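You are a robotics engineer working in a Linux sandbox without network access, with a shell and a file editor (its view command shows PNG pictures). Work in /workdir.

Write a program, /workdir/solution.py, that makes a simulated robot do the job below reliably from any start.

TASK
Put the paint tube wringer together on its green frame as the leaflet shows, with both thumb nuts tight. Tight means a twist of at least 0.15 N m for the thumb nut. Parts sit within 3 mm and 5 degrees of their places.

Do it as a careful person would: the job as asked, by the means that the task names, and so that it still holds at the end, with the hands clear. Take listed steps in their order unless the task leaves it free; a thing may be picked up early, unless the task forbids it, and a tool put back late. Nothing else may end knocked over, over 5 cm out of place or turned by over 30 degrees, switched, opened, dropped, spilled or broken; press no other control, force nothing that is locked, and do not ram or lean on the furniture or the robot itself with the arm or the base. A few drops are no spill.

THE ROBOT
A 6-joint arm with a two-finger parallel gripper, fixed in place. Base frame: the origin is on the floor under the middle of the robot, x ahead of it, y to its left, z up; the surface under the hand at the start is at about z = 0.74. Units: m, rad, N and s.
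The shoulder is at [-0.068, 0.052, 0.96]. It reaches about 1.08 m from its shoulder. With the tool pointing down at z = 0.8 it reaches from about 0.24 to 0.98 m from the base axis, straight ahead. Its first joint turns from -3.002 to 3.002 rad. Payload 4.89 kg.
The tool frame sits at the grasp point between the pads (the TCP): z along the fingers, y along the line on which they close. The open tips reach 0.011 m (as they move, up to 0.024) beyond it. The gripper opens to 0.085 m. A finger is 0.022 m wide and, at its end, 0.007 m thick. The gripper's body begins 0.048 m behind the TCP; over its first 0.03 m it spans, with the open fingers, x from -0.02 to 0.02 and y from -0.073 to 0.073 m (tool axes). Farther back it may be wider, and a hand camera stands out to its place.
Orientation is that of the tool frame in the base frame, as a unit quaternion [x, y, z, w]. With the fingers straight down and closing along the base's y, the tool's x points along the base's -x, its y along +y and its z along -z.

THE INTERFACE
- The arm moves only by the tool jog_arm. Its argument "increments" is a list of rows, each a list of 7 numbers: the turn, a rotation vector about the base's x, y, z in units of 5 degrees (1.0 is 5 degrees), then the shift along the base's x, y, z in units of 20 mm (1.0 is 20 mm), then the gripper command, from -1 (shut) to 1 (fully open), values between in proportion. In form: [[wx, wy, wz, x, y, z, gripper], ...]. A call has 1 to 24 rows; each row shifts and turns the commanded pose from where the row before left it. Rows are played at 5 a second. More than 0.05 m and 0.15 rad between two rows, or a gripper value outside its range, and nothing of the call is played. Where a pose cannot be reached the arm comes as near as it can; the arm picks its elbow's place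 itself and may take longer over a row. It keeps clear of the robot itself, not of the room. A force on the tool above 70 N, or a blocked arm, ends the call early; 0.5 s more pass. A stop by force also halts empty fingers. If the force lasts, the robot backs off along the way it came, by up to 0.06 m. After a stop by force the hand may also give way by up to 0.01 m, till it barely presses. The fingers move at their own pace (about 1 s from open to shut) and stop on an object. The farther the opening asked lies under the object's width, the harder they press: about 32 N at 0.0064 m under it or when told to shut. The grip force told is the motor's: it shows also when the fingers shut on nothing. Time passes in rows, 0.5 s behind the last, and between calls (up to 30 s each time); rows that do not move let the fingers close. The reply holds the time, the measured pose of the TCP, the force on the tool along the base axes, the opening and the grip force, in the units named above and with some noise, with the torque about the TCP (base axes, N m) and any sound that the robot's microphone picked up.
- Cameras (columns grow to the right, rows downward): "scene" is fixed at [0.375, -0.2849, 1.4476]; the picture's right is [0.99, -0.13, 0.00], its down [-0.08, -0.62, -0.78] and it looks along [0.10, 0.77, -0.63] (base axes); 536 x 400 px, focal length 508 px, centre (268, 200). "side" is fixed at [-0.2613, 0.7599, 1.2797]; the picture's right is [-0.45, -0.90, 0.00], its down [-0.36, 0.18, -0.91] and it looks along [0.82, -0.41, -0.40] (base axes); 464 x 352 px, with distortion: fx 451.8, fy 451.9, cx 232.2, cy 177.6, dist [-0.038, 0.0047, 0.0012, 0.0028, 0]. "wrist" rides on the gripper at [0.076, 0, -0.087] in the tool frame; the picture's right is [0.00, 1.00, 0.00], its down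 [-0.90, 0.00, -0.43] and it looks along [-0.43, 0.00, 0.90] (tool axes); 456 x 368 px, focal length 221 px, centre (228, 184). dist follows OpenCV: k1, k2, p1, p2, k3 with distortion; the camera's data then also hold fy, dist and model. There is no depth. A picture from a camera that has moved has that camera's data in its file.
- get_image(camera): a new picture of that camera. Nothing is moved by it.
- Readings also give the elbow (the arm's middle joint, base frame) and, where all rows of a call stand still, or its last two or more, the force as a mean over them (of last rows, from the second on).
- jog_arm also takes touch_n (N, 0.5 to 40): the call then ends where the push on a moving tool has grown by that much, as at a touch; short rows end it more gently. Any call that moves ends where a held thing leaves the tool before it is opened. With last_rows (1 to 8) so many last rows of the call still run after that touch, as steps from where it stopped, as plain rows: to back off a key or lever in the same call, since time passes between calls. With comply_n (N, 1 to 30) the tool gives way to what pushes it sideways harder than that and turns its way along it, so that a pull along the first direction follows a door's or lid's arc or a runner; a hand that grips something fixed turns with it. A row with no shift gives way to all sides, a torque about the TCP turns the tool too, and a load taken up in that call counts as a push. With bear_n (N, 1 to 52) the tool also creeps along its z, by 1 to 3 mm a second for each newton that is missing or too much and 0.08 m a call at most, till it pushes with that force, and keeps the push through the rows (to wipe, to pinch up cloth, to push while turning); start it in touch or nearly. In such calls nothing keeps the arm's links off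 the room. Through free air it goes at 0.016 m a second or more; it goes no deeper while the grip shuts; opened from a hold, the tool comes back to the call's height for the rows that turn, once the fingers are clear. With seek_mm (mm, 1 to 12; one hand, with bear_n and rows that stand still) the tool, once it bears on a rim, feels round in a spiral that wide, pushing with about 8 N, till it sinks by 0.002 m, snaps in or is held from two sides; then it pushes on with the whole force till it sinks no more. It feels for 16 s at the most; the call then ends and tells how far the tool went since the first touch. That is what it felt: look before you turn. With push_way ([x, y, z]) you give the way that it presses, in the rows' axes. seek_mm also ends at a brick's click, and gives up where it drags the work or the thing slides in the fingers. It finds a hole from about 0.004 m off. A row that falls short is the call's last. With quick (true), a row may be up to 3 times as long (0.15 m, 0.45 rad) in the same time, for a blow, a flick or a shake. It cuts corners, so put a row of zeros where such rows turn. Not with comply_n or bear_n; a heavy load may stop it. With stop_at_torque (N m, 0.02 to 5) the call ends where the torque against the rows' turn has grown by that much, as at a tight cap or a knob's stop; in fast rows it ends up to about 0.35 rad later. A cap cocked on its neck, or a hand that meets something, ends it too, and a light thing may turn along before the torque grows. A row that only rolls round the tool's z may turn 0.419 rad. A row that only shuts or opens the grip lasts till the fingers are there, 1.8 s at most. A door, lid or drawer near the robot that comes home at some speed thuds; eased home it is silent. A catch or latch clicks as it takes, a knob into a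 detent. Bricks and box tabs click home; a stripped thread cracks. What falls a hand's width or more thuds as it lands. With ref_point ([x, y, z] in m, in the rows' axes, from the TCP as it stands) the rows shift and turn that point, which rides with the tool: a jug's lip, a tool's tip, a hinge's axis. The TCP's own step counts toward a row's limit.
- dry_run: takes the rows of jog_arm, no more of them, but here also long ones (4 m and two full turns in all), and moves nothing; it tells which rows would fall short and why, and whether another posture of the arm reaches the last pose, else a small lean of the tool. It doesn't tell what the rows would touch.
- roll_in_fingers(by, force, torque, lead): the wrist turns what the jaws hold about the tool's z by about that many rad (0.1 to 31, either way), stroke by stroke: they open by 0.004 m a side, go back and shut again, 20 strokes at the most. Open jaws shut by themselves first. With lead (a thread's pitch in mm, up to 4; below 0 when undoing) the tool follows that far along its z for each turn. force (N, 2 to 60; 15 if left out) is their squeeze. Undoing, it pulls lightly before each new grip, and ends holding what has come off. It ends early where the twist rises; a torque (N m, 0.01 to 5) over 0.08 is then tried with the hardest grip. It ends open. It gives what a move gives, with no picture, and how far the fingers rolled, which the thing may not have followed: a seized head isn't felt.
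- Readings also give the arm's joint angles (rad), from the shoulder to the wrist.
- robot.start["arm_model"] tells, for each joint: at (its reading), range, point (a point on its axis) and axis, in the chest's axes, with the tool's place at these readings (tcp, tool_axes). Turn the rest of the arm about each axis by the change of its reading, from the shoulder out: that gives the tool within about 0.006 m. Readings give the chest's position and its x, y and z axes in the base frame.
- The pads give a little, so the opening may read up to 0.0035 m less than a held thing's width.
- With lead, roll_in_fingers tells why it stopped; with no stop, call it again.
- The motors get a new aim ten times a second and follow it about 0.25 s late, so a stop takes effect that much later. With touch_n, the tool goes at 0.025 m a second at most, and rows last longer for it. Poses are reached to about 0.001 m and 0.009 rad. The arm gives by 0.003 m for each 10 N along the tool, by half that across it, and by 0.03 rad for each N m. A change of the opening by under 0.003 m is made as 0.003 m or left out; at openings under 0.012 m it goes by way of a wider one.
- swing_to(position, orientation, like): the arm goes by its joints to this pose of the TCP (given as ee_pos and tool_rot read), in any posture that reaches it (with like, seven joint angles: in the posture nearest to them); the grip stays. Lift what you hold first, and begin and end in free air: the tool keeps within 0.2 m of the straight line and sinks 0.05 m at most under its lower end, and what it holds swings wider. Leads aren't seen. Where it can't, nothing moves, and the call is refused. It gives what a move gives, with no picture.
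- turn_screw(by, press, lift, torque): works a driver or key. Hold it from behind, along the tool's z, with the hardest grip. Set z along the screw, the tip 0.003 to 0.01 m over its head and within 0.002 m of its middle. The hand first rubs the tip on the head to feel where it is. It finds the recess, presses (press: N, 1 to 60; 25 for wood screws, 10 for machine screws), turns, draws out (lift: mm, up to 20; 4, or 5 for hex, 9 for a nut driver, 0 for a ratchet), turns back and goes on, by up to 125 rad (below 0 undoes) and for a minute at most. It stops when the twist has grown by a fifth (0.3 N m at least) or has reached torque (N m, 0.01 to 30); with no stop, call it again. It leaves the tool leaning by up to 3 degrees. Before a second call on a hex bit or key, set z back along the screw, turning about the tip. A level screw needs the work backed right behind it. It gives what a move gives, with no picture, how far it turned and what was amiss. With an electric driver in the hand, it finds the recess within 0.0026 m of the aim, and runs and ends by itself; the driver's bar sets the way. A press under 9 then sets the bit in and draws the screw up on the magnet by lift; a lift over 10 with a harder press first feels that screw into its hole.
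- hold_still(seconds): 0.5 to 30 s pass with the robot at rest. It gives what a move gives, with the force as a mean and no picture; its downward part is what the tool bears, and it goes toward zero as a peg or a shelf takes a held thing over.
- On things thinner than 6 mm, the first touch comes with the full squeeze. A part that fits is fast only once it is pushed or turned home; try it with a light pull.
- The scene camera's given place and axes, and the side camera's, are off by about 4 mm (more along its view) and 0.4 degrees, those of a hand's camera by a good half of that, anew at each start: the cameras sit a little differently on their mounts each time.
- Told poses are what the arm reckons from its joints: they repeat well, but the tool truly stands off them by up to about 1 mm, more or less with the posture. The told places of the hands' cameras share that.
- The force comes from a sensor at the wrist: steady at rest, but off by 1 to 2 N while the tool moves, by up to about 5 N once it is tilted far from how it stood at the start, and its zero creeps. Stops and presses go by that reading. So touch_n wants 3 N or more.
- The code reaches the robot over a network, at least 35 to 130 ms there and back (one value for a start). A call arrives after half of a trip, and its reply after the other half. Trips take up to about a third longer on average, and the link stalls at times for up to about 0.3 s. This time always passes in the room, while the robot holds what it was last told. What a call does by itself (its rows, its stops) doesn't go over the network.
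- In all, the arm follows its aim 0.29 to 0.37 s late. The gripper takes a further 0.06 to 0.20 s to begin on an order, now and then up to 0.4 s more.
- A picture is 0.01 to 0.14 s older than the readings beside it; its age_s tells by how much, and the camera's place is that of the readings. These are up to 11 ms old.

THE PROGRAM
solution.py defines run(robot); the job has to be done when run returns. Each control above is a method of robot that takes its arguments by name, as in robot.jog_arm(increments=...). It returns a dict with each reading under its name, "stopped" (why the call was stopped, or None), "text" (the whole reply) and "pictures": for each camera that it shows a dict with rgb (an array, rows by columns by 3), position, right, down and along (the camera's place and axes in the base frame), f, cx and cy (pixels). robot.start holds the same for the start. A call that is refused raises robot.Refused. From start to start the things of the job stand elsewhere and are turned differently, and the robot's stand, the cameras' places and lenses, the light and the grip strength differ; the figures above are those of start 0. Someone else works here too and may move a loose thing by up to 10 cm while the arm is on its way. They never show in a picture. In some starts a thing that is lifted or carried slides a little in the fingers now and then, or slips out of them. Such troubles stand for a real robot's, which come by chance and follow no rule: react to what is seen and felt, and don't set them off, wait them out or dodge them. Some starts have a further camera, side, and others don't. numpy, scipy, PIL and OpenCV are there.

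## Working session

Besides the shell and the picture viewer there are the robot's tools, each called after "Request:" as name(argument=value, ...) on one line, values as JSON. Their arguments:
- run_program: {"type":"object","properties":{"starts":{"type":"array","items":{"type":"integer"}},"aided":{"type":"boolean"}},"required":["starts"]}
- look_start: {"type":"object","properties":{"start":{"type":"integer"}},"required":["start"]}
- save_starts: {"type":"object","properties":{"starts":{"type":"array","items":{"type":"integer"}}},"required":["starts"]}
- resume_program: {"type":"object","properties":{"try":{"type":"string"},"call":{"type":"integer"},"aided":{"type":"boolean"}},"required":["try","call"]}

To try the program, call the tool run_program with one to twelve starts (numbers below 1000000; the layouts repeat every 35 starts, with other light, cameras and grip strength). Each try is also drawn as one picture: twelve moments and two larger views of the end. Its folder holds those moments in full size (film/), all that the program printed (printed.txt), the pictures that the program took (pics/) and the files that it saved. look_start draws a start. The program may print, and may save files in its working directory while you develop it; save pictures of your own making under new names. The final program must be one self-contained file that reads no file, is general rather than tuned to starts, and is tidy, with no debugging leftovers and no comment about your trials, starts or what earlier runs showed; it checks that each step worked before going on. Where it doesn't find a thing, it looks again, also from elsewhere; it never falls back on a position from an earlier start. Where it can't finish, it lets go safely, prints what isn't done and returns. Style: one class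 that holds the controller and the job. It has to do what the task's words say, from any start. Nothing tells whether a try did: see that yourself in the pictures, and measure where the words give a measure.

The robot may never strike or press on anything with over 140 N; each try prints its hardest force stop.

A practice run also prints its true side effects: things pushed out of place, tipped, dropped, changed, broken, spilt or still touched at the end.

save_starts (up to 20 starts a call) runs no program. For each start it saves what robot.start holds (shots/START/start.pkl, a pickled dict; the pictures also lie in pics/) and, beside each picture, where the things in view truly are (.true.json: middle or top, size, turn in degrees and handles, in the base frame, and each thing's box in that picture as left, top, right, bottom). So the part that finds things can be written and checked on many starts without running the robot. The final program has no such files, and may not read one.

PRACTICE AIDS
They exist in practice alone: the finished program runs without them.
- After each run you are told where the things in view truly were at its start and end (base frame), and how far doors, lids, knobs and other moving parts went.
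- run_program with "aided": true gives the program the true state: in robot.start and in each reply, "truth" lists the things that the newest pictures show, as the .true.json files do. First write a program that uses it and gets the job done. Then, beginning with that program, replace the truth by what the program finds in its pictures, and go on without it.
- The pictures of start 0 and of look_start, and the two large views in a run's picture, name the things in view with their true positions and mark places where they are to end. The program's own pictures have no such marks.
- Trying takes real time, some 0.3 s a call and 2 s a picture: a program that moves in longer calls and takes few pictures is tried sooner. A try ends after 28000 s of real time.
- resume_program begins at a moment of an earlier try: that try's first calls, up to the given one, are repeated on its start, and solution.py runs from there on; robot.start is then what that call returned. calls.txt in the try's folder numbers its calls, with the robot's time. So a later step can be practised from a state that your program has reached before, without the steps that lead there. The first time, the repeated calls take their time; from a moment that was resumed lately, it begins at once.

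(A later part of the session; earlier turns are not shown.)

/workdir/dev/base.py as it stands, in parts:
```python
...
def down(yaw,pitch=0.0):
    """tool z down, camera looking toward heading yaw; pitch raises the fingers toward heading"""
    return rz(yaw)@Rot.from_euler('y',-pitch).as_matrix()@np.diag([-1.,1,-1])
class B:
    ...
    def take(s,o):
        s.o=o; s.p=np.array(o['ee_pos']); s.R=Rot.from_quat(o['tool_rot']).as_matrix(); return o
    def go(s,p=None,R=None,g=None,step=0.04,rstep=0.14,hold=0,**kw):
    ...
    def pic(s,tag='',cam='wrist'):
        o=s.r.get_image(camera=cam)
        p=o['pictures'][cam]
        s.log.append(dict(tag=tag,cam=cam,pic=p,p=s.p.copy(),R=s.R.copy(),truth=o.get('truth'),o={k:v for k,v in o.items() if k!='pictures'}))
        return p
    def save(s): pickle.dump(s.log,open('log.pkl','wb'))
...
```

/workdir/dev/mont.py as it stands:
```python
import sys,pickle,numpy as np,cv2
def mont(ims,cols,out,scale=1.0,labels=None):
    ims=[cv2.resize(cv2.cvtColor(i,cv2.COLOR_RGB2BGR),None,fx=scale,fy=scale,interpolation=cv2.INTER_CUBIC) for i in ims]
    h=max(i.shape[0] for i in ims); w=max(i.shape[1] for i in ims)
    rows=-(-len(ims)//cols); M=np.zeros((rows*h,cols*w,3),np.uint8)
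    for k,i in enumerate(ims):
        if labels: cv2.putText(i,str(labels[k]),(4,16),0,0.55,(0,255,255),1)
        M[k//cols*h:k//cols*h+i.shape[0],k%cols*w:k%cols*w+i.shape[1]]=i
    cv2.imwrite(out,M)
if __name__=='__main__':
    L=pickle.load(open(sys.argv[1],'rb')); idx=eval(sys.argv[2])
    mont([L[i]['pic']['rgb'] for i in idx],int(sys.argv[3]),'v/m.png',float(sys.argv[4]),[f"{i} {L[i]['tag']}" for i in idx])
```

View /workdir/v/m.png

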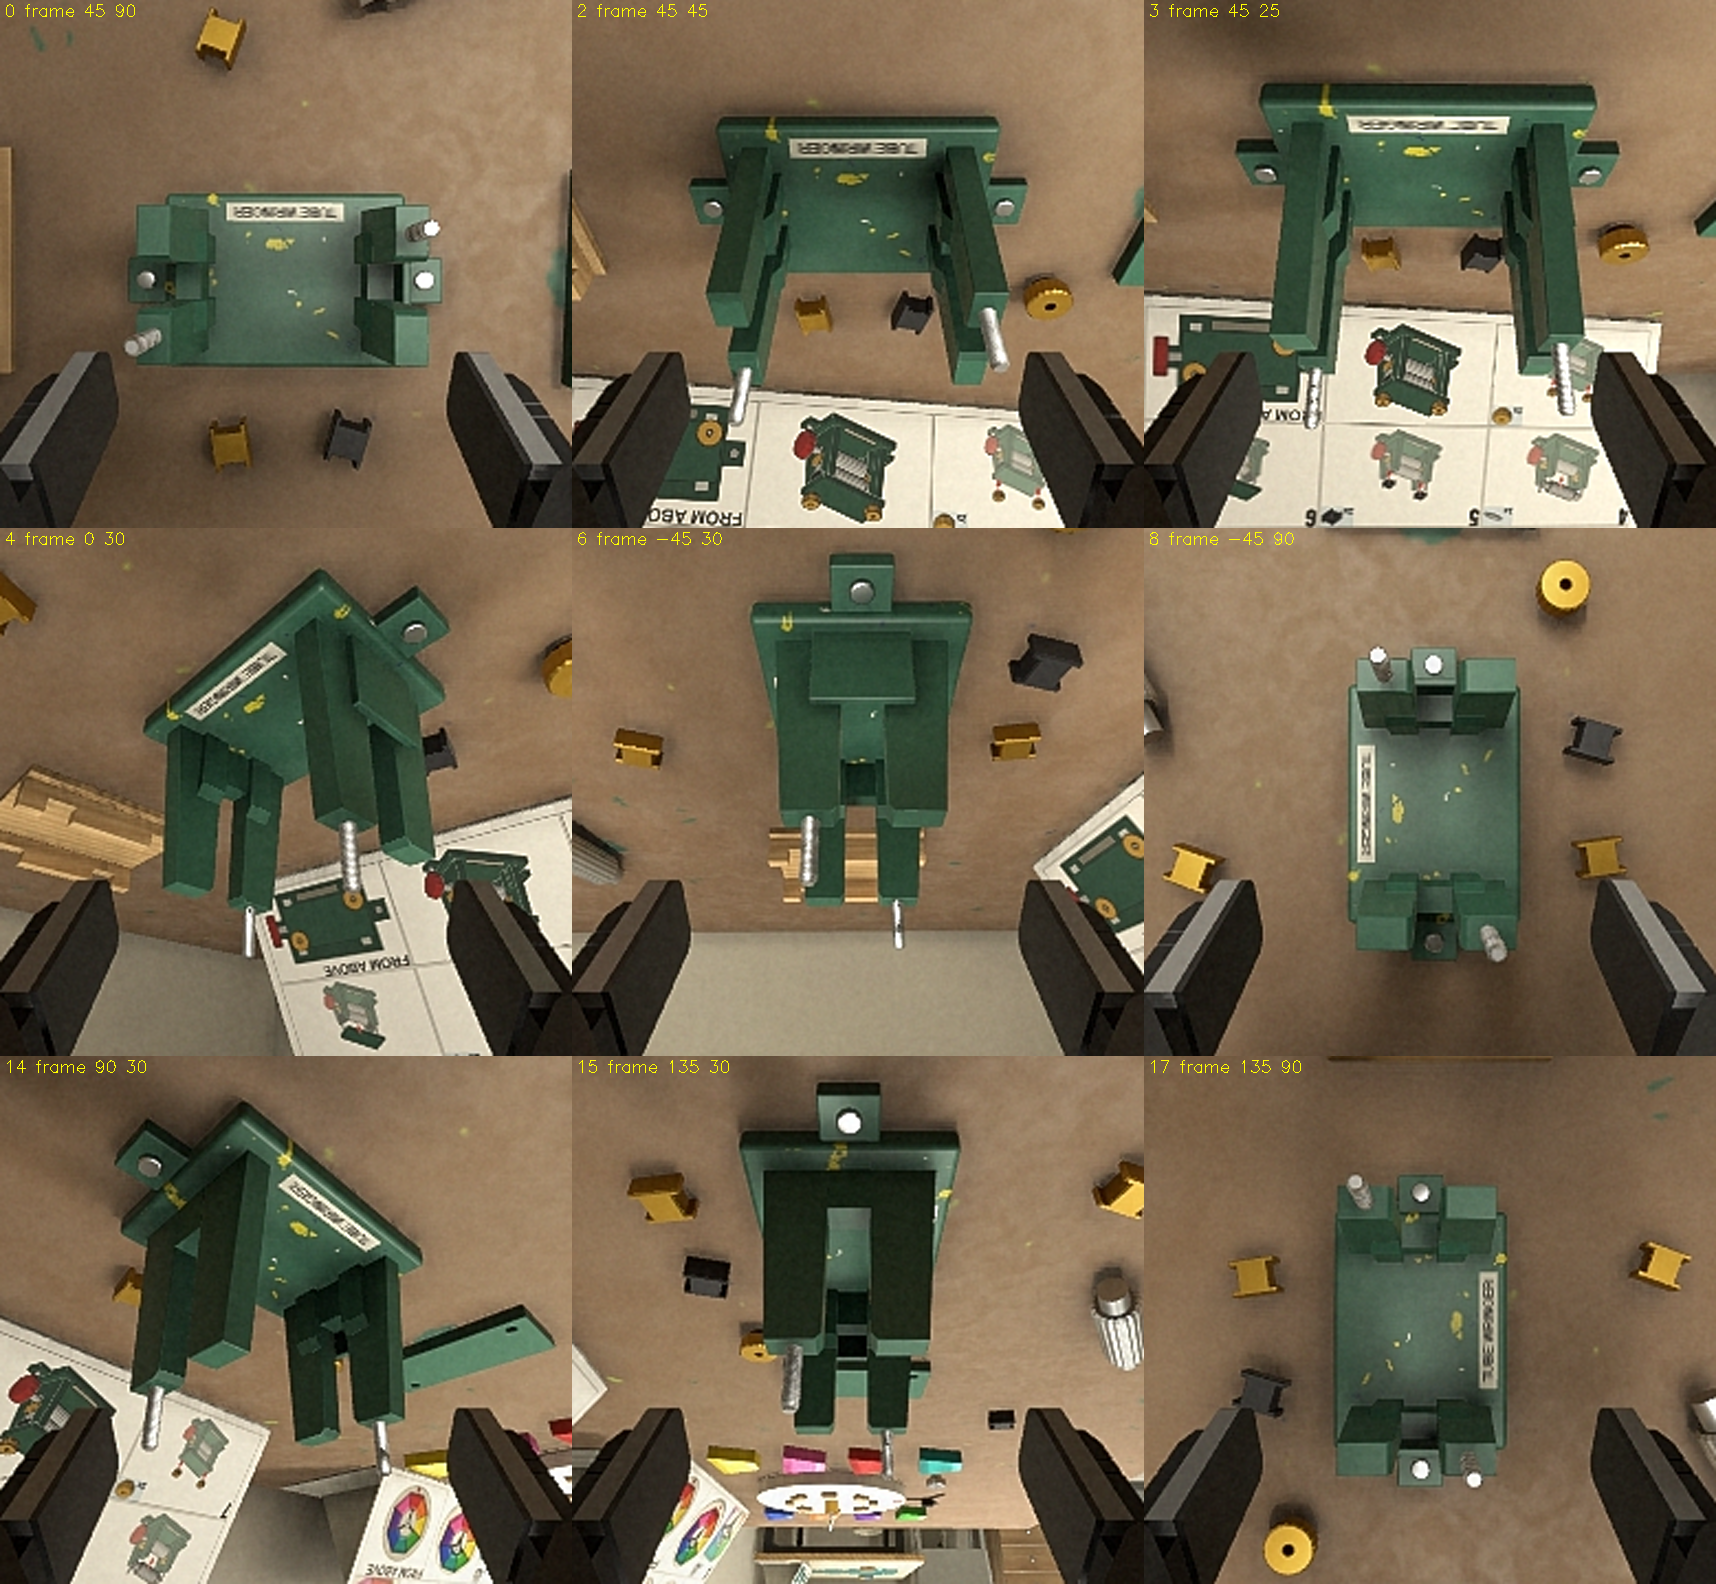

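View /workdir/v/m2.png

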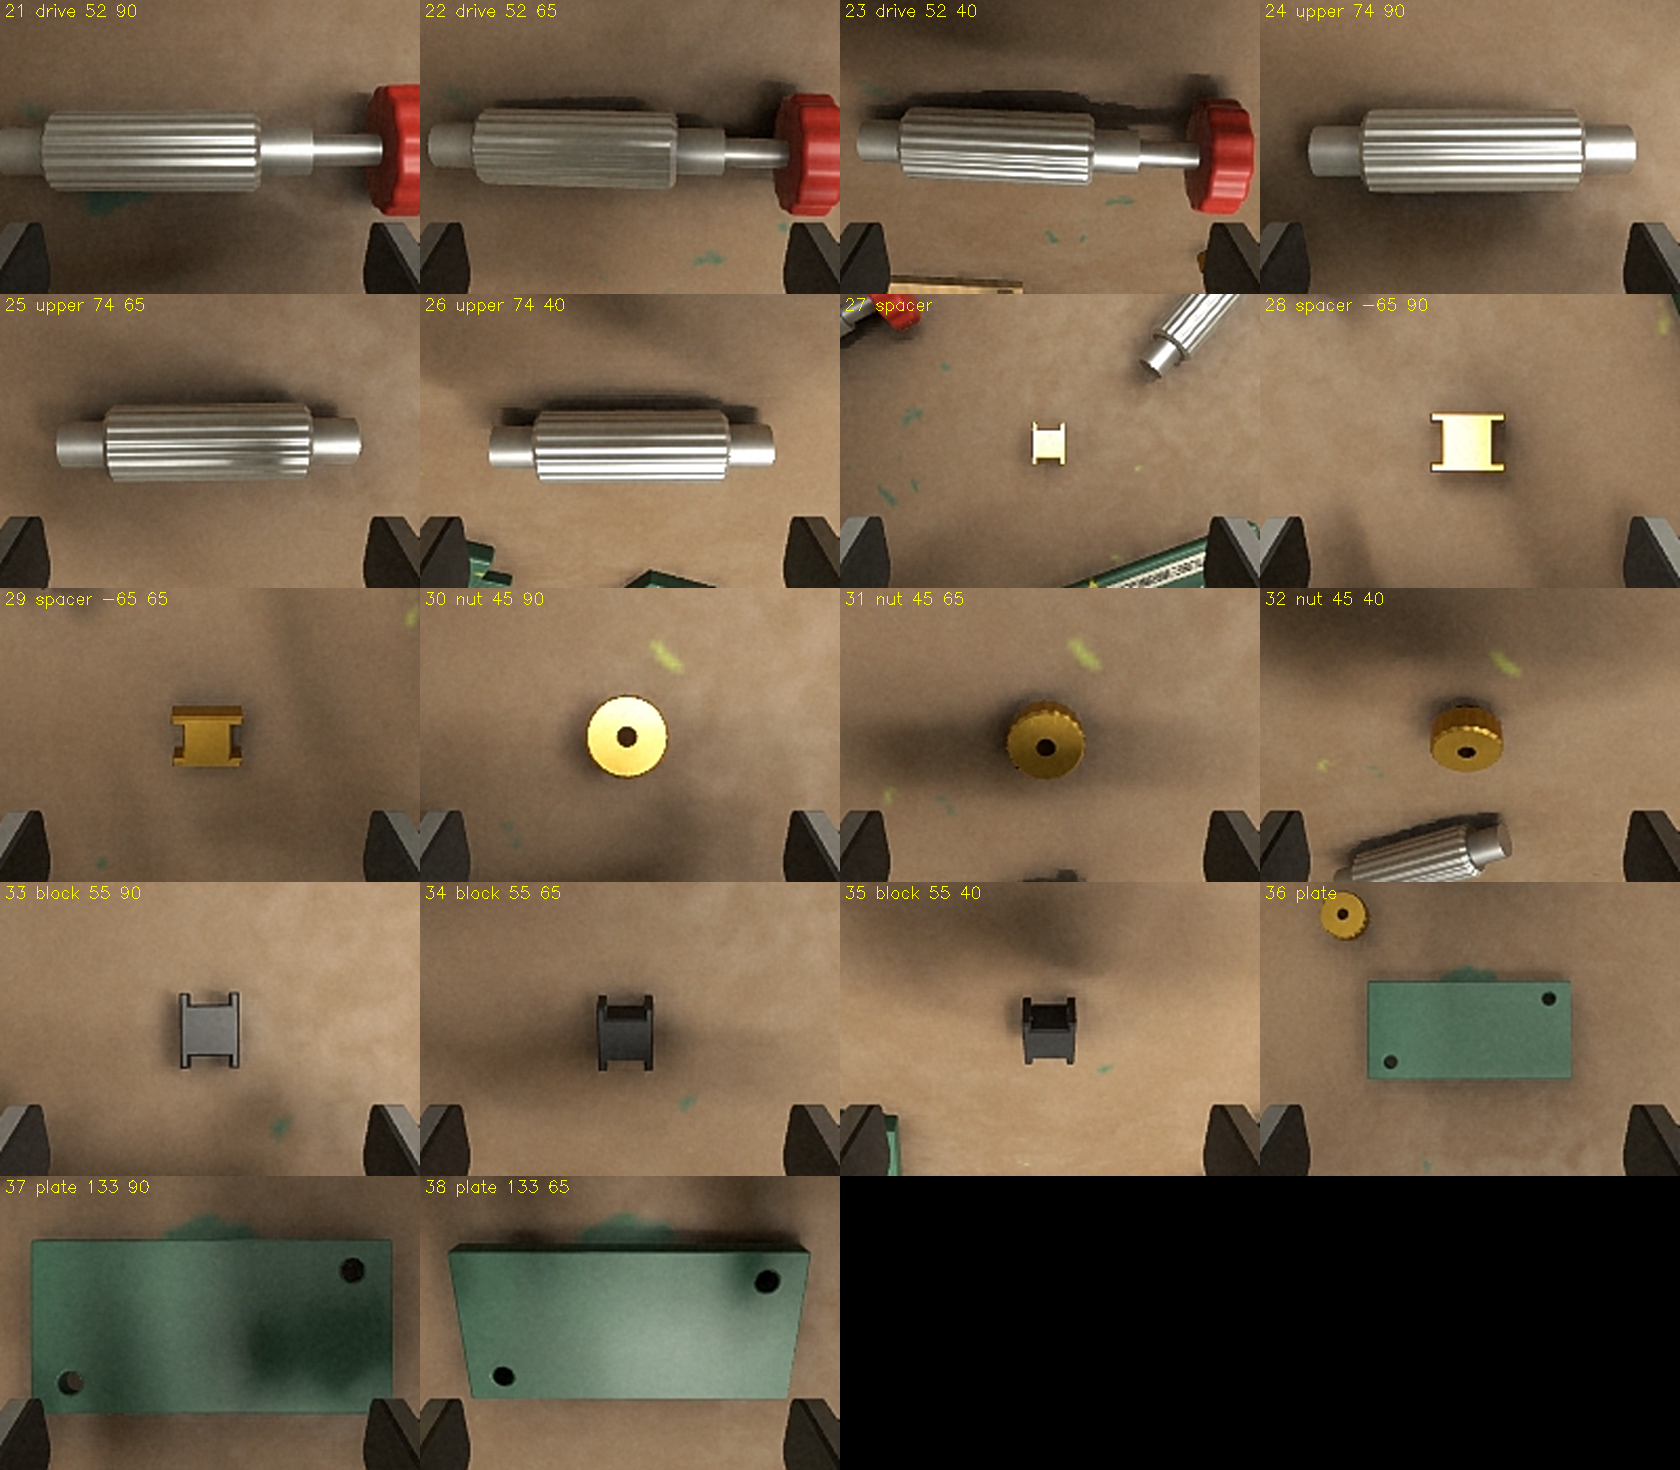

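```bash
cd /workdir; cat > dev/tri.py <<'E'
import pickle,numpy as np
from scipy.optimize import least_squares
from scipy.spatial.transform import Rotation as Rot
L=pickle.load(open('runs/005_start0/log.pkl','rb'))
def uv(X,Y): return np.array([98+(X%572+0.5)/2.2,60+(Y%528+0.5)/2.2])
P={'studA':{0:(431,229),2:(999,365),3:(1565,408),4:(351,885),6:(807,880),8:(1378,657),14:(384,1468),17:(1474,1479)},
'studB':{0:(132,347),2:(737,420),3:(1311,425),4:(250,953),6:(900,945),8:(1497,952),14:(149,1443),15:(791,1408),17:(1355,1183)},
'scrL':{0:(424,280),2:(1004,209),3:(1590,176),4:(413,633),6:(861,592),8:(1433,664),17:(1420,1469)},
'scrR':{0:(146,279),2:(713,208),3:(1266,174),8:(1434,943),14:(149,1165),15:(848,1122),17:(1421,1192)},
'c+-':{0:(137,206),2:(707,293),15:(930,1340),17:(1496,1187)},
'c-+':{0:(428,365),6:(946,812),8:(1516,659),17:(1344,1475)},
'c+-in':{0:(170,206),2:(741,293),17:(1496,1220)},
'cham+-':{0:(137,258),15:(871,1340),17:(1443,1187)},
'cham+-low':{15:(868,1330),17:(1437,1190),0:(140,262)},
'slotR':{15:(871,1208),17:(1433,1228)},
'stopTop':{6:(914,698),4:(419,742)},
'stopTop2':{6:(811,698),4:(374,704)},
'uprightfoot':{15:(935,1172),14:(250,1152),2:(743,148)},
'tabR':{15:(818,1095),0:(129,301),17:(1399,1176)},
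}
names=list(P)
def cam(i,c):
    p=L[i]['pic']; R=np.array([p['right'],p['down'],p['along']]).T
    return p['position']+R@c[:3],R@Rot.from_rotvec(c[3:6]).as_matrix(),p
def res(x):
    r=[]
    for k,n in enumerate(names):
        for i,q in P[n].items():
            t,R,p=cam(i,x[:6]); d=R.T@(x[6+3*k:9+3*k]-t)
            r+=list(d[:2]/d[2]*p['f']+[p['cx'],p['cy']]-uv(*q))
    return np.r_[r,x[:3]/0.003*0.3,x[3:6]/0.005*0.3]
s=least_squares(res,np.r_[np.zeros(6),np.tile([0.64,0.44,0.8],len(names))],loss='soft_l1',f_scale=0.5,x_scale=0.001)
print(s.x[:3]*1000,np.degrees(s.x[3:6]),np.std(s.fun))
Q=dict(zip(names,s.x[6:].reshape(-1,3)))
c=(Q['scrL']+Q['scrR'])/2; d=Q['scrR']-Q['scrL']; a=np.arctan2(d[1],d[0]); print(c,np.degrees(a)); c[2]=0.74
for n in names: print(n,np.round(Rot.from_euler('z',-a).apply(Q[n]-c)*1000,1))
for i in (0,5,10):
    p=L[i]['pic']; R=np.array([p['right'],p['down'],p['along']]).T
    print(L[i]['R'].T@(p['position']-L[i]['p']),np.round(L[i]['R'].T@R,4).tolist(),p['age_s'])
E
python3 dev/tri.py
```

```text
[ 0.83936498 -1.66962345 -1.38946048] [-0.14816498 -0.0243792   0.09310434] 0.4851433397174251
[0.64393894 0.44654783 0.75008009] -44.97854865168725
studA [-44.6 -18.  113.3]
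studB [ 44.8  18.  113.7]
scrL [-71.5   0.   10.2]
scrR [71.5  0.  10. ]
c+- [ 50.2 -27.6  92.1]
c-+ [-50.   27.3  92.4]
c+-in [ 38.8 -27.5  92. ]
cham+- [50.3 -9.  92.3]
cham+-low [50.3 -7.3 88.5]
slotR [48.4 -8.  31.6]
stopTop [-55.9  19.   47.3]
stopTop2 [-60.4 -18.2  51.5]
uprightfoot [ 49.7 -35.3  13.2]
tabR [80.9 11.2  7.5]
[ 0.07492461  0.00021817 -0.08731183] [[0.0003, -0.9024, -0.431], [1.0, 0.001, -0.001], [0.0013, -0.431, 0.9024]] 0.049
[ 0.07483998  0.00095427 -0.08654222] [[0.0003, -0.9021, -0.4316], [1.0, -0.0005, 0.0019], [-0.0019, -0.4315, 0.9021]] 0.034
[ 7.69775499e-02  6.58774153e-05 -8.69041568e-02] [[0.0008, -0.9029, -0.4299], [1.0, 0.001, -0.0002], [0.0007, -0.4299, 0.9029]] 0.05
```

```bash
cd /workdir; cat dev/base.py > solution.py; cat >> solution.py <<'E'
def run(robot):
    b=B(robot)
    rad=np.radians
    R=down(rad(45))
    b.go([0.47,0.25,0.95],R)
    def show(t,o): print(t,o['time_s'],o['ee_pos'],o['tool_rot'],o['wrist_force'],o['wrist_torque'],o['width'],o['grip_force'],o['stopped'])
    show('go',b.o)
    for k in range(3):
        p=b.pic('still'); print(p['position'],p['along'],p['right'])
    for k in range(3):
        show('hold',b.take(robot.hold_still(seconds=0.5)))
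    p=b.pic('still'); print(p['position'],p['along'],p['right'])
    for k in range(3):
        show('zero',b.take(robot.jog_arm(increments=[[0,0,0,0,0,0,1]])))
    for k in range(6):
        show('x+0.2mm',b.take(robot.jog_arm(increments=[[0,0,0,0.01,0,0,1]])))
    for k in range(4):
        show('y+1mm',b.take(robot.jog_arm(increments=[[0,0,0,0,0.05,0,1]])))
    for k in range(4):
        show('corr',b.go([0.47,0.25,0.95],R))
    print(b.o.keys())
    for w in (85,65,56,45,35,26,19,5):
        g=w/85*2-1
        b.go([0.47,0.25,0.775],R,g=g,hold=3); show('w%d'%w,b.o)
        b.pic('fingers %d'%w)
        o=b.go([0.47,0.25,0.745],R,step=0.002,touch_n=4); show('touch',o)
        o=b.take(robot.hold_still(seconds=0.5)); show('held',o)
        if w==85: print(o['text'])
        b.go([0.47,0.25,0.775],R)
    b.save()
E
```

```text
(no output)
```

Request:
run_program(starts=[0])

```text
start 0: the program ran to its end; ended at 75 s after 65 calls; force stops 0; side effects: none; picture: runs/006_start0/film.png
truly, at the start (base frame, m): drive roller middle [0.588, 0.182, 0.757], turned 142.0 degrees; upper roller middle [0.468, 0.379, 0.753], turned 164.0 degrees; brass spacer middle [0.578, 0.332, 0.746], turned -65.0 degrees; pressure block middle [0.679, 0.527, 0.747], turned 119.0 degrees; brass spacer middle [0.724, 0.487, 0.746], turned 143.0 degrees; pressure block middle [0.351, 0.534, 0.747], turned -35.0 degrees; bridge plate middle [0.517, 0.571, 0.745], turned -137.0 degrees; thumb nut middle [0.381, 0.33, 0.748], turned 84.0 degrees; thumb nut middle [0.612, 0.571, 0.748], turned 122.0 degrees; teal colour block middle [0.272, 0.668, 0.748], turned -39.0 degrees; knurled knob middle [0.187, 0.739, 0.748], turned -45.0 degrees
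truly, at the end (base frame, m): drive roller middle [0.588, 0.182, 0.757], turned 142.0 degrees; upper roller middle [0.468, 0.379, 0.753], turned 164.0 degrees; brass spacer middle [0.578, 0.332, 0.746], turned -65.0 degrees; pressure block middle [0.679, 0.527, 0.747], turned 119.0 degrees; brass spacer middle [0.724, 0.487, 0.746], turned 143.0 degrees; pressure block middle [0.351, 0.534, 0.747], turned -35.0 degrees; bridge plate middle [0.517, 0.571, 0.745], turned -137.0 degrees; thumb nut middle [0.381, 0.33, 0.748], turned 84.0 degrees; thumb nut middle [0.612, 0.571, 0.748], turned 122.0 degrees; roller rest middle [0.778, 0.297, 0.753], turned -45.0 degrees
 [0.47, 0.25, 0.7598] [-0.384, 0.923, 0.0, 0.0] [0.7, -0.1, 0.6] [0.03, 0.11, 0.01] 0.0564 0.1 None
w45 45.3 [0.4699, 0.25, 0.7749] [-0.383, 0.924, 0.0, 0.0] [0.5, 0.1, -0.1] [0.01, 0.07, -0.01] 0.0451 0.0 None
touch 47.8 [0.4705, 0.2498, 0.762] [-0.383, 0.924, 0.0, 0.0] [0.1, -1.0, 0.6] [0.13, 0.03, 0.01] 0.0451 0.3 stopped in row 9: the force on the tool changed by as much as was asked; the commanded pose now lies on the row's line, as far along as the tool got
held 48.9 [0.4705, 0.2499, 0.762] [-0.383, 0.924, 0.0, 0.0] [0.2, -0.4, 0.9] [0.07, 0.03, 0.0] 0.0451 0.0 None
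w35 51.3 [0.4705, 0.2499, 0.7755] [-0.383, 0.924, 0.0, 0.0] [0.1, 0.2, -0.6] [-0.02, 0.02, -0.01] 0.0352 0.0 None
touch 53.8 [0.4705, 0.25, 0.7629] [-0.383, 0.924, 0.0, 0.0] [0.3, 0.1, 1.4] [0.0, 0.06, 0.01] 0.0352 0.0 stopped in row 9: the force on the tool changed by as much as was asked; the commanded pose now lies on the row's line, as far along as the tool got
held 54.9 [0.4705, 0.25, 0.7629] [-0.383, 0.924, 0.0, 0.0] [0.5, 0.2, 0.8] [-0.02, 0.09, 0.0] 0.0352 0.0 None
w26 57.7 [0.4703, 0.25, 0.7749] [-0.383, 0.924, 0.0, 0.0] [0.6, 0.2, -0.5] [-0.02, 0.09, 0.0] 0.0264 0.1 None
touch 60.0 [0.4705, 0.2499, 0.7637] [-0.383, 0.924, 0.0, 0.0] [-0.3, -0.2, 1.3] [0.01, 0.01, 0.01] 0.0264 0.1 stopped in row 8: the force on the tool changed by as much as was asked; the commanded pose now lies on the row's line, as far along as the tool got
held 61.1 [0.4706, 0.2499, 0.7637] [-0.383, 0.924, 0.0, 0.0] [0.1, 0.4, 0.7] [-0.05, 0.01, 0.01] 0.0264 0.0 None
w19 63.7 [0.4705, 0.2497, 0.775] [-0.383, 0.924, 0.0, 0.0] [0.2, 0.0, -0.2] [0.02, 0.04, 0.0] 0.0192 0.0 None
touch 66.0 [0.4704, 0.2498, 0.764] [-0.383, 0.924, 0.0, 0.0] [0.0, 0.0, 0.9] [-0.01, 0.03, 0.02] 0.0192 0.0 stopped in row 8: the force on the tool changed by as much as was asked; the commanded pose now lies on the row's line, as far along as the tool got
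held 67.1 [0.4705, 0.2498, 0.764] [-0.383, 0.924, 0.0, 0.0] [-0.1, -0.1, 0.7] [0.01, 0.0, 0.02] 0.0192 0.1 None
w5 70.2 [0.4705, 0.2498, 0.7753] [-0.383, 0.924, 0.0, 0.0] [0.4, 0.3, -0.6] [-0.04, 0.06, -0.02] 0.0048 0.0 None
touch 72.5 [0.4705, 0.2496, 0.7641] [-0.383, 0.924, 0.0, 0.0] [0.3, -0.1, 1.0] [0.0, 0.08, 0.01] 0.0048 0.0 stopped in row 8: the force on the tool changed by as much as was asked; the commanded pose now lies on the row's line, as far along as the tool got
held 73.6 [0.4706, 0.2497, 0.7641] [-0.383, 0.924, 0.0, 0.0] [0.1, 0.2, 0.7] [-0.02, 0.02, 0.0] 0.0048 0.0 None
```

```bash
cd /workdir; cat runs/006_start0/printed.txt
```

```text
go 3.1 [0.4707, 0.249, 0.9509] [-0.383, 0.924, 0.001, 0.0] [-0.2, 0.2, -0.2] [-0.05, -0.03, -0.01] 0.0852 0.1 None
[0.4175 0.1965 1.0373] [ 0.3068  0.3069 -0.9009] [-0.7085  0.7057 -0.0009]
[0.4174 0.1967 1.0373] [ 0.3075  0.3061 -0.9009] [-0.7083  0.7059 -0.0018]
[0.4173 0.1968 1.0373] [ 0.3079  0.3058 -0.9009] [-0.7082  0.706  -0.0023]
hold 4.5 [0.4702, 0.2495, 0.9511] [-0.383, 0.924, 0.0, 0.002] [-0.1, 0.5, 0.2] [-0.09, 0.0, -0.01] 0.0852 0.1 None
hold 5.6 [0.4702, 0.2495, 0.9511] [-0.383, 0.924, 0.0, 0.002] [-0.1, 0.4, 0.1] [-0.06, -0.01, 0.0] 0.0852 0.0 None
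hold 6.7 [0.4702, 0.2495, 0.9511] [-0.383, 0.924, 0.0, 0.002] [0.2, 0.4, 0.0] [-0.06, 0.04, 0.0] 0.0852 0.0 None
[0.417  0.1969 1.0376] [ 0.3079  0.3054 -0.9012] [-0.708   0.7062 -0.0026]
zero 8.1 [0.4702, 0.2495, 0.9511] [-0.383, 0.924, 0.0, 0.002] [-0.4, 0.5, 0.2] [-0.08, -0.04, -0.01] 0.0852 0.1 None
zero 9.0 [0.4702, 0.2495, 0.9511] [-0.383, 0.924, 0.0, 0.002] [0.0, 0.4, 0.0] [-0.06, 0.01, -0.01] 0.0852 0.0 None
zero 10.0 [0.4702, 0.2495, 0.9511] [-0.383, 0.924, 0.0, 0.002] [0.0, 0.5, 0.0] [-0.07, 0.02, 0.0] 0.0852 0.0 None
x+0.2mm 10.9 [0.4702, 0.2495, 0.9511] [-0.383, 0.924, 0.0, 0.002] [0.1, 0.3, 0.5] [-0.04, 0.02, -0.01] 0.0852 0.0 None
x+0.2mm 11.8 [0.4702, 0.2495, 0.9511] [-0.383, 0.924, 0.0, 0.002] [-0.3, 0.5, -0.1] [-0.07, -0.04, 0.0] 0.0852 0.0 None
x+0.2mm 12.7 [0.4702, 0.2495, 0.9511] [-0.383, 0.924, 0.0, 0.002] [-0.2, 0.3, -0.2] [-0.04, -0.02, -0.01] 0.0852 0.0 None
x+0.2mm 13.7 [0.4712, 0.2493, 0.9511] [-0.383, 0.924, 0.0, 0.002] [-0.3, 0.5, 0.4] [-0.07, -0.03, 0.0] 0.0852 0.0 None
x+0.2mm 14.6 [0.4712, 0.2494, 0.9511] [-0.383, 0.924, 0.0, 0.002] [-0.1, 0.1, 0.4] [-0.01, -0.01, -0.01] 0.0852 0.1 None
x+0.2mm 15.5 [0.4712, 0.2493, 0.9511] [-0.383, 0.924, 0.0, 0.002] [-0.5, 0.2, 0.6] [-0.04, -0.07, 0.0] 0.0852 0.0 None
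y+1mm 16.4 [0.4713, 0.2501, 0.9509] [-0.383, 0.924, 0.0, 0.002] [-0.7, -0.3, -0.2] [0.04, -0.09, -0.01] 0.0852 0.0 None
y+1mm 17.4 [0.4717, 0.2512, 0.9509] [-0.383, 0.924, 0.0, 0.002] [0.0, -0.1, 0.0] [0.03, 0.01, -0.02] 0.0852 0.0 None
y+1mm 18.3 [0.4715, 0.2525, 0.9508] [-0.383, 0.924, 0.0, 0.002] [-0.1, -0.2, 0.3] [0.03, -0.01, -0.01] 0.0852 0.1 None
y+1mm 19.2 [0.4717, 0.2534, 0.9509] [-0.383, 0.924, 0.0, 0.002] [-0.3, 0.0, 0.3] [0.01, -0.04, -0.01] 0.0852 0.0 None
corr 20.1 [0.4693, 0.2506, 0.9499] [-0.384, 0.924, 0.002, -0.002] [0.5, -0.1, 0.1] [0.02, 0.08, 0.0] 0.0852 0.2 None
corr 21.1 [0.4703, 0.2494, 0.9499] [-0.383, 0.924, -0.004, 0.0] [0.1, 0.0, -0.2] [0.01, 0.02, 0.0] 0.0852 0.1 None
corr 22.1 [0.4703, 0.2505, 0.9499] [-0.384, 0.924, 0.0, 0.002] [0.3, -0.2, -0.2] [0.04, 0.03, 0.0] 0.0852 0.1 None
corr 23.0 [0.47, 0.2497, 0.95] [-0.379, 0.925, 0.003, -0.003] [0.2, 0.2, -0.1] [-0.02, 0.03, -0.01] 0.0852 0.1 None
dict_keys(['stopped', 'text', 'time_s', 'ee_pos', 'tool_rot', 'wrist_force', 'wrist_torque', 'width', 'grip_force', 'joint angles', 'elbow', "joints allow a turn about the tool's z of", 'chest position', 'chest axes', 'pictures'])
w85 25.3 [0.4698, 0.2499, 0.7748] [-0.384, 0.924, -0.002, 0.002] [0.3, 0.5, 0.3] [-0.06, 0.05, 0.01] 0.0852 0.0 None
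touch 29.0 [0.47, 0.2501, 0.7508] [-0.383, 0.924, 0.0, -0.002] [0.1, 0.2, 1.3] [0.0, -0.01, 0.01] 0.0852 0.4 stopped in row 15: the force on the tool changed by as much as was asked; the commanded pose now lies on the row's line, as far along as the tool got
held 30.1 [0.47, 0.2501, 0.7508] [-0.383, 0.924, 0.0, -0.002] [0.1, 0.6, 1.0] [-0.06, 0.0, 0.02] 0.0852 0.4 None
time_s: 30.1
ee_pos: [0.47, 0.2501, 0.7508]
tool_rot: [-0.383, 0.924, 0.0, -0.002]
wrist_force: [0.1, 0.6, 1.0]
mean force: [0.14, 0.49, 1.32]
wrist_torque: [-0.06, 0.0, 0.02]
width: 0.0852
grip_force: 0.4
joint angles: [0.265, 0.45, 0.0, 2.222, 2.669, 1.571, -0.522]
elbow: [0.2359, 0.055, 1.343]
chest position: [0.0, 0.0002, 0.96]
chest axes: [[1.0, 0.0, 0.0], [0.0, 1.0, 0.0], [0.0, 0.0, 1.0]]
w65 32.5 [0.4697, 0.25, 0.7752] [-0.384, 0.923, 0.0, 0.0] [0.3, -0.2, -0.2] [0.04, 0.04, -0.02] 0.0653 0.1 None
touch 35.5 [0.4702, 0.2502, 0.7576] [-0.379, 0.925, 0.0, 0.0] [0.1, 0.2, 1.1] [-0.02, 0.03, 0.02] 0.0653 0.1 stopped in row 11: the force on the tool changed by as much as was asked; the commanded pose now lies on the row's line, as far along as the tool got
held 36.6 [0.4702, 0.2502, 0.7576] [-0.379, 0.925, 0.0, 0.0] [-0.1, 0.3, 0.7] [-0.01, -0.01, 0.0] 0.0653 0.0 None
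w56 39.0 [0.47, 0.2501, 0.7748] [-0.384, 0.923, 0.0, 0.0] [0.2, 0.2, -0.5] [-0.01, 0.05, -0.01] 0.0564 0.2 None
touch 41.7 [0.4701, 0.25, 0.7598] [-0.384, 0.923, 0.0, 0.0] [0.5, 0.0, 0.8] [0.0, 0.08, 0.01] 0.0564 0.0 stopped in row 10: the force on the tool changed by as much as was asked; the commanded pose now lies on the row's line, as far along as the tool got
held 42.9 [0.47, 0.25, 0.7598] [-0.384, 0.923, 0.0, 0.0] [0.7, -0.1, 0.6] [0.03, 0.11, 0.01] 0.0564 0.1 None
w45 45.3 [0.4699, 0.25, 0.7749] [-0.383, 0.924, 0.0, 0.0] [0.5, 0.1, -0.1] [0.01, 0.07, -0.01] 0.0451 0.0 None
touch 47.8 [0.4705, 0.2498, 0.762] [-0.383, 0.924, 0.0, 0.0] [0.1, -1.0, 0.6] [0.13, 0.03, 0.01] 0.0451 0.3 stopped in row 9: the force on the tool changed by as much as was asked; the commanded pose now lies on the row's line, as far along as the tool got
held 48.9 [0.4705, 0.2499, 0.762] [-0.383, 0.924, 0.0, 0.0] [0.2, -0.4, 0.9] [0.07, 0.03, 0.0] 0.0451 0.0 None
w35 51.3 [0.4705, 0.2499, 0.7755] [-0.383, 0.924, 0.0, 0.0] [0.1, 0.2, -0.6] [-0.02, 0.02, -0.01] 0.0352 0.0 None
touch 53.8 [0.4705, 0.25, 0.7629] [-0.383, 0.924, 0.0, 0.0] [0.3, 0.1, 1.4] [0.0, 0.06, 0.01] 0.0352 0.0 stopped in row 9: the force on the tool changed by as much as was asked; the commanded pose now lies on the row's line, as far along as the tool got
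held 54.9 [0.4705, 0.25, 0.7629] [-0.383, 0.924, 0.0, 0.0] [0.5, 0.2, 0.8] [-0.02, 0.09, 0.0] 0.0352 0.0 None
w26 57.7 [0.4703, 0.25, 0.7749] [-0.383, 0.924, 0.0, 0.0] [0.6, 0.2, -0.5] [-0.02, 0.09, 0.0] 0.0264 0.1 None
touch 60.0 [0.4705, 0.2499, 0.7637] [-0.383, 0.924, 0.0, 0.0] [-0.3, -0.2, 1.3] [0.01, 0.01, 0.01] 0.0264 0.1 stopped in row 8: the force on the tool changed by as much as was asked; the commanded pose now lies on the row's line, as far along as the tool got
held 61.1 [0.4706, 0.2499, 0.7637] [-0.383, 0.924, 0.0, 0.0] [0.1, 0.4, 0.7] [-0.05, 0.01, 0.01] 0.0264 0.0 None
w19 63.7 [0.4705, 0.2497, 0.775] [-0.383, 0.924, 0.0, 0.0] [0.2, 0.0, -0.2] [0.02, 0.04, 0.0] 0.0192 0.0 None
touch 66.0 [0.4704, 0.2498, 0.764] [-0.383, 0.924, 0.0, 0.0] [0.0, 0.0, 0.9] [-0.01, 0.03, 0.02] 0.0192 0.0 stopped in row 8: the force on the tool changed by as much as was asked; the commanded pose now lies on the row's line, as far along as the tool got
held 67.1 [0.4705, 0.2498, 0.764] [-0.383, 0.924, 0.0, 0.0] [-0.1, -0.1, 0.7] [0.01, 0.0, 0.02] 0.0192 0.1 None
w5 70.2 [0.4705, 0.2498, 0.7753] [-0.383, 0.924, 0.0, 0.0] [0.4, 0.3, -0.6] [-0.04, 0.06, -0.02] 0.0048 0.0 None
touch 72.5 [0.4705, 0.2496, 0.7641] [-0.383, 0.924, 0.0, 0.0] [0.3, -0.1, 1.0] [0.0, 0.08, 0.01] 0.0048 0.0 stopped in row 8: the force on the tool changed by as much as was asked; the commanded pose now lies on the row's line, as far along as the tool got
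held 73.6 [0.4706, 0.2497, 0.7641] [-0.383, 0.924, 0.0, 0.0] [0.1, 0.2, 0.7] [-0.02, 0.02, 0.0] 0.0048 0.0 None
```

```bash
cd /workdir; python3 - <<'E'
import pickle,sys,numpy as np,cv2
sys.path.insert(0,'dev')
from mont import mont
L=pickle.load(open('runs/005_start0/log.pkl','rb'))
def g(im): return (255*np.clip(im/255*1.6,0,1)**0.7).astype(np.uint8)[::-1,::-1].copy()
idx=[3,4,14,15,7,1]
mont([g(L[i]['pic']['rgb'][75:265,148:308]) for i in idx],3,'v/m.png',3.6,[f"{i} {L[i]['tag']}" for i in idx])
from scipy.spatial.transform import Rotation as Rot
M=[]
for s in range(35):
    d=pickle.load(open(f'shots/{s}/start.pkl','rb')); p=d['pictures']['wrist']
    R=Rot.from_quat(d['tool_rot']).as_matrix(); C=np.array([p['right'],p['down'],p['along']]).T
    M.append(np.r_[R.T@(p['position']-d['ee_pos'])*1000,Rot.from_matrix(R.T@C).as_euler('ZXY',degrees=True),np.degrees(np.arctan2(-R[1,0],-R[0,0])),np.degrees(d['joint angles'][0]-d['joint angles'][6])])
M=np.array(M); np.set_printoptions(suppress=True,precision=3); print(M[:,:6].mean(0),M[:,:6].std(0)); print(M[:,6:].T.round())
E
```

```text
[ 75.71   -0.024 -86.822  90.001 -25.495   0.006] [0.893 0.841 0.172 0.064 0.06  0.041]
[[-0.  0. -0. -0. -0. -0. -0. -0. -0. -0. -0.  0.  0. -0. -0. -0.  0. -0.
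   0. -0. -0.  0.  0. -0.  0. -0.  0.  0. -0. -0. -0. -0. -0. -0. -0.]
 [ 0.  0.  0. -0.  0.  0. -0. -0.  0.  0.  0.  0.  0.  0.  0.  0.  0.  0.
   0. -0. -0.  0.  0.  0.  0.  0.  0.  0.  0. -0. -0.  0.  0.  0.  0.]]
```

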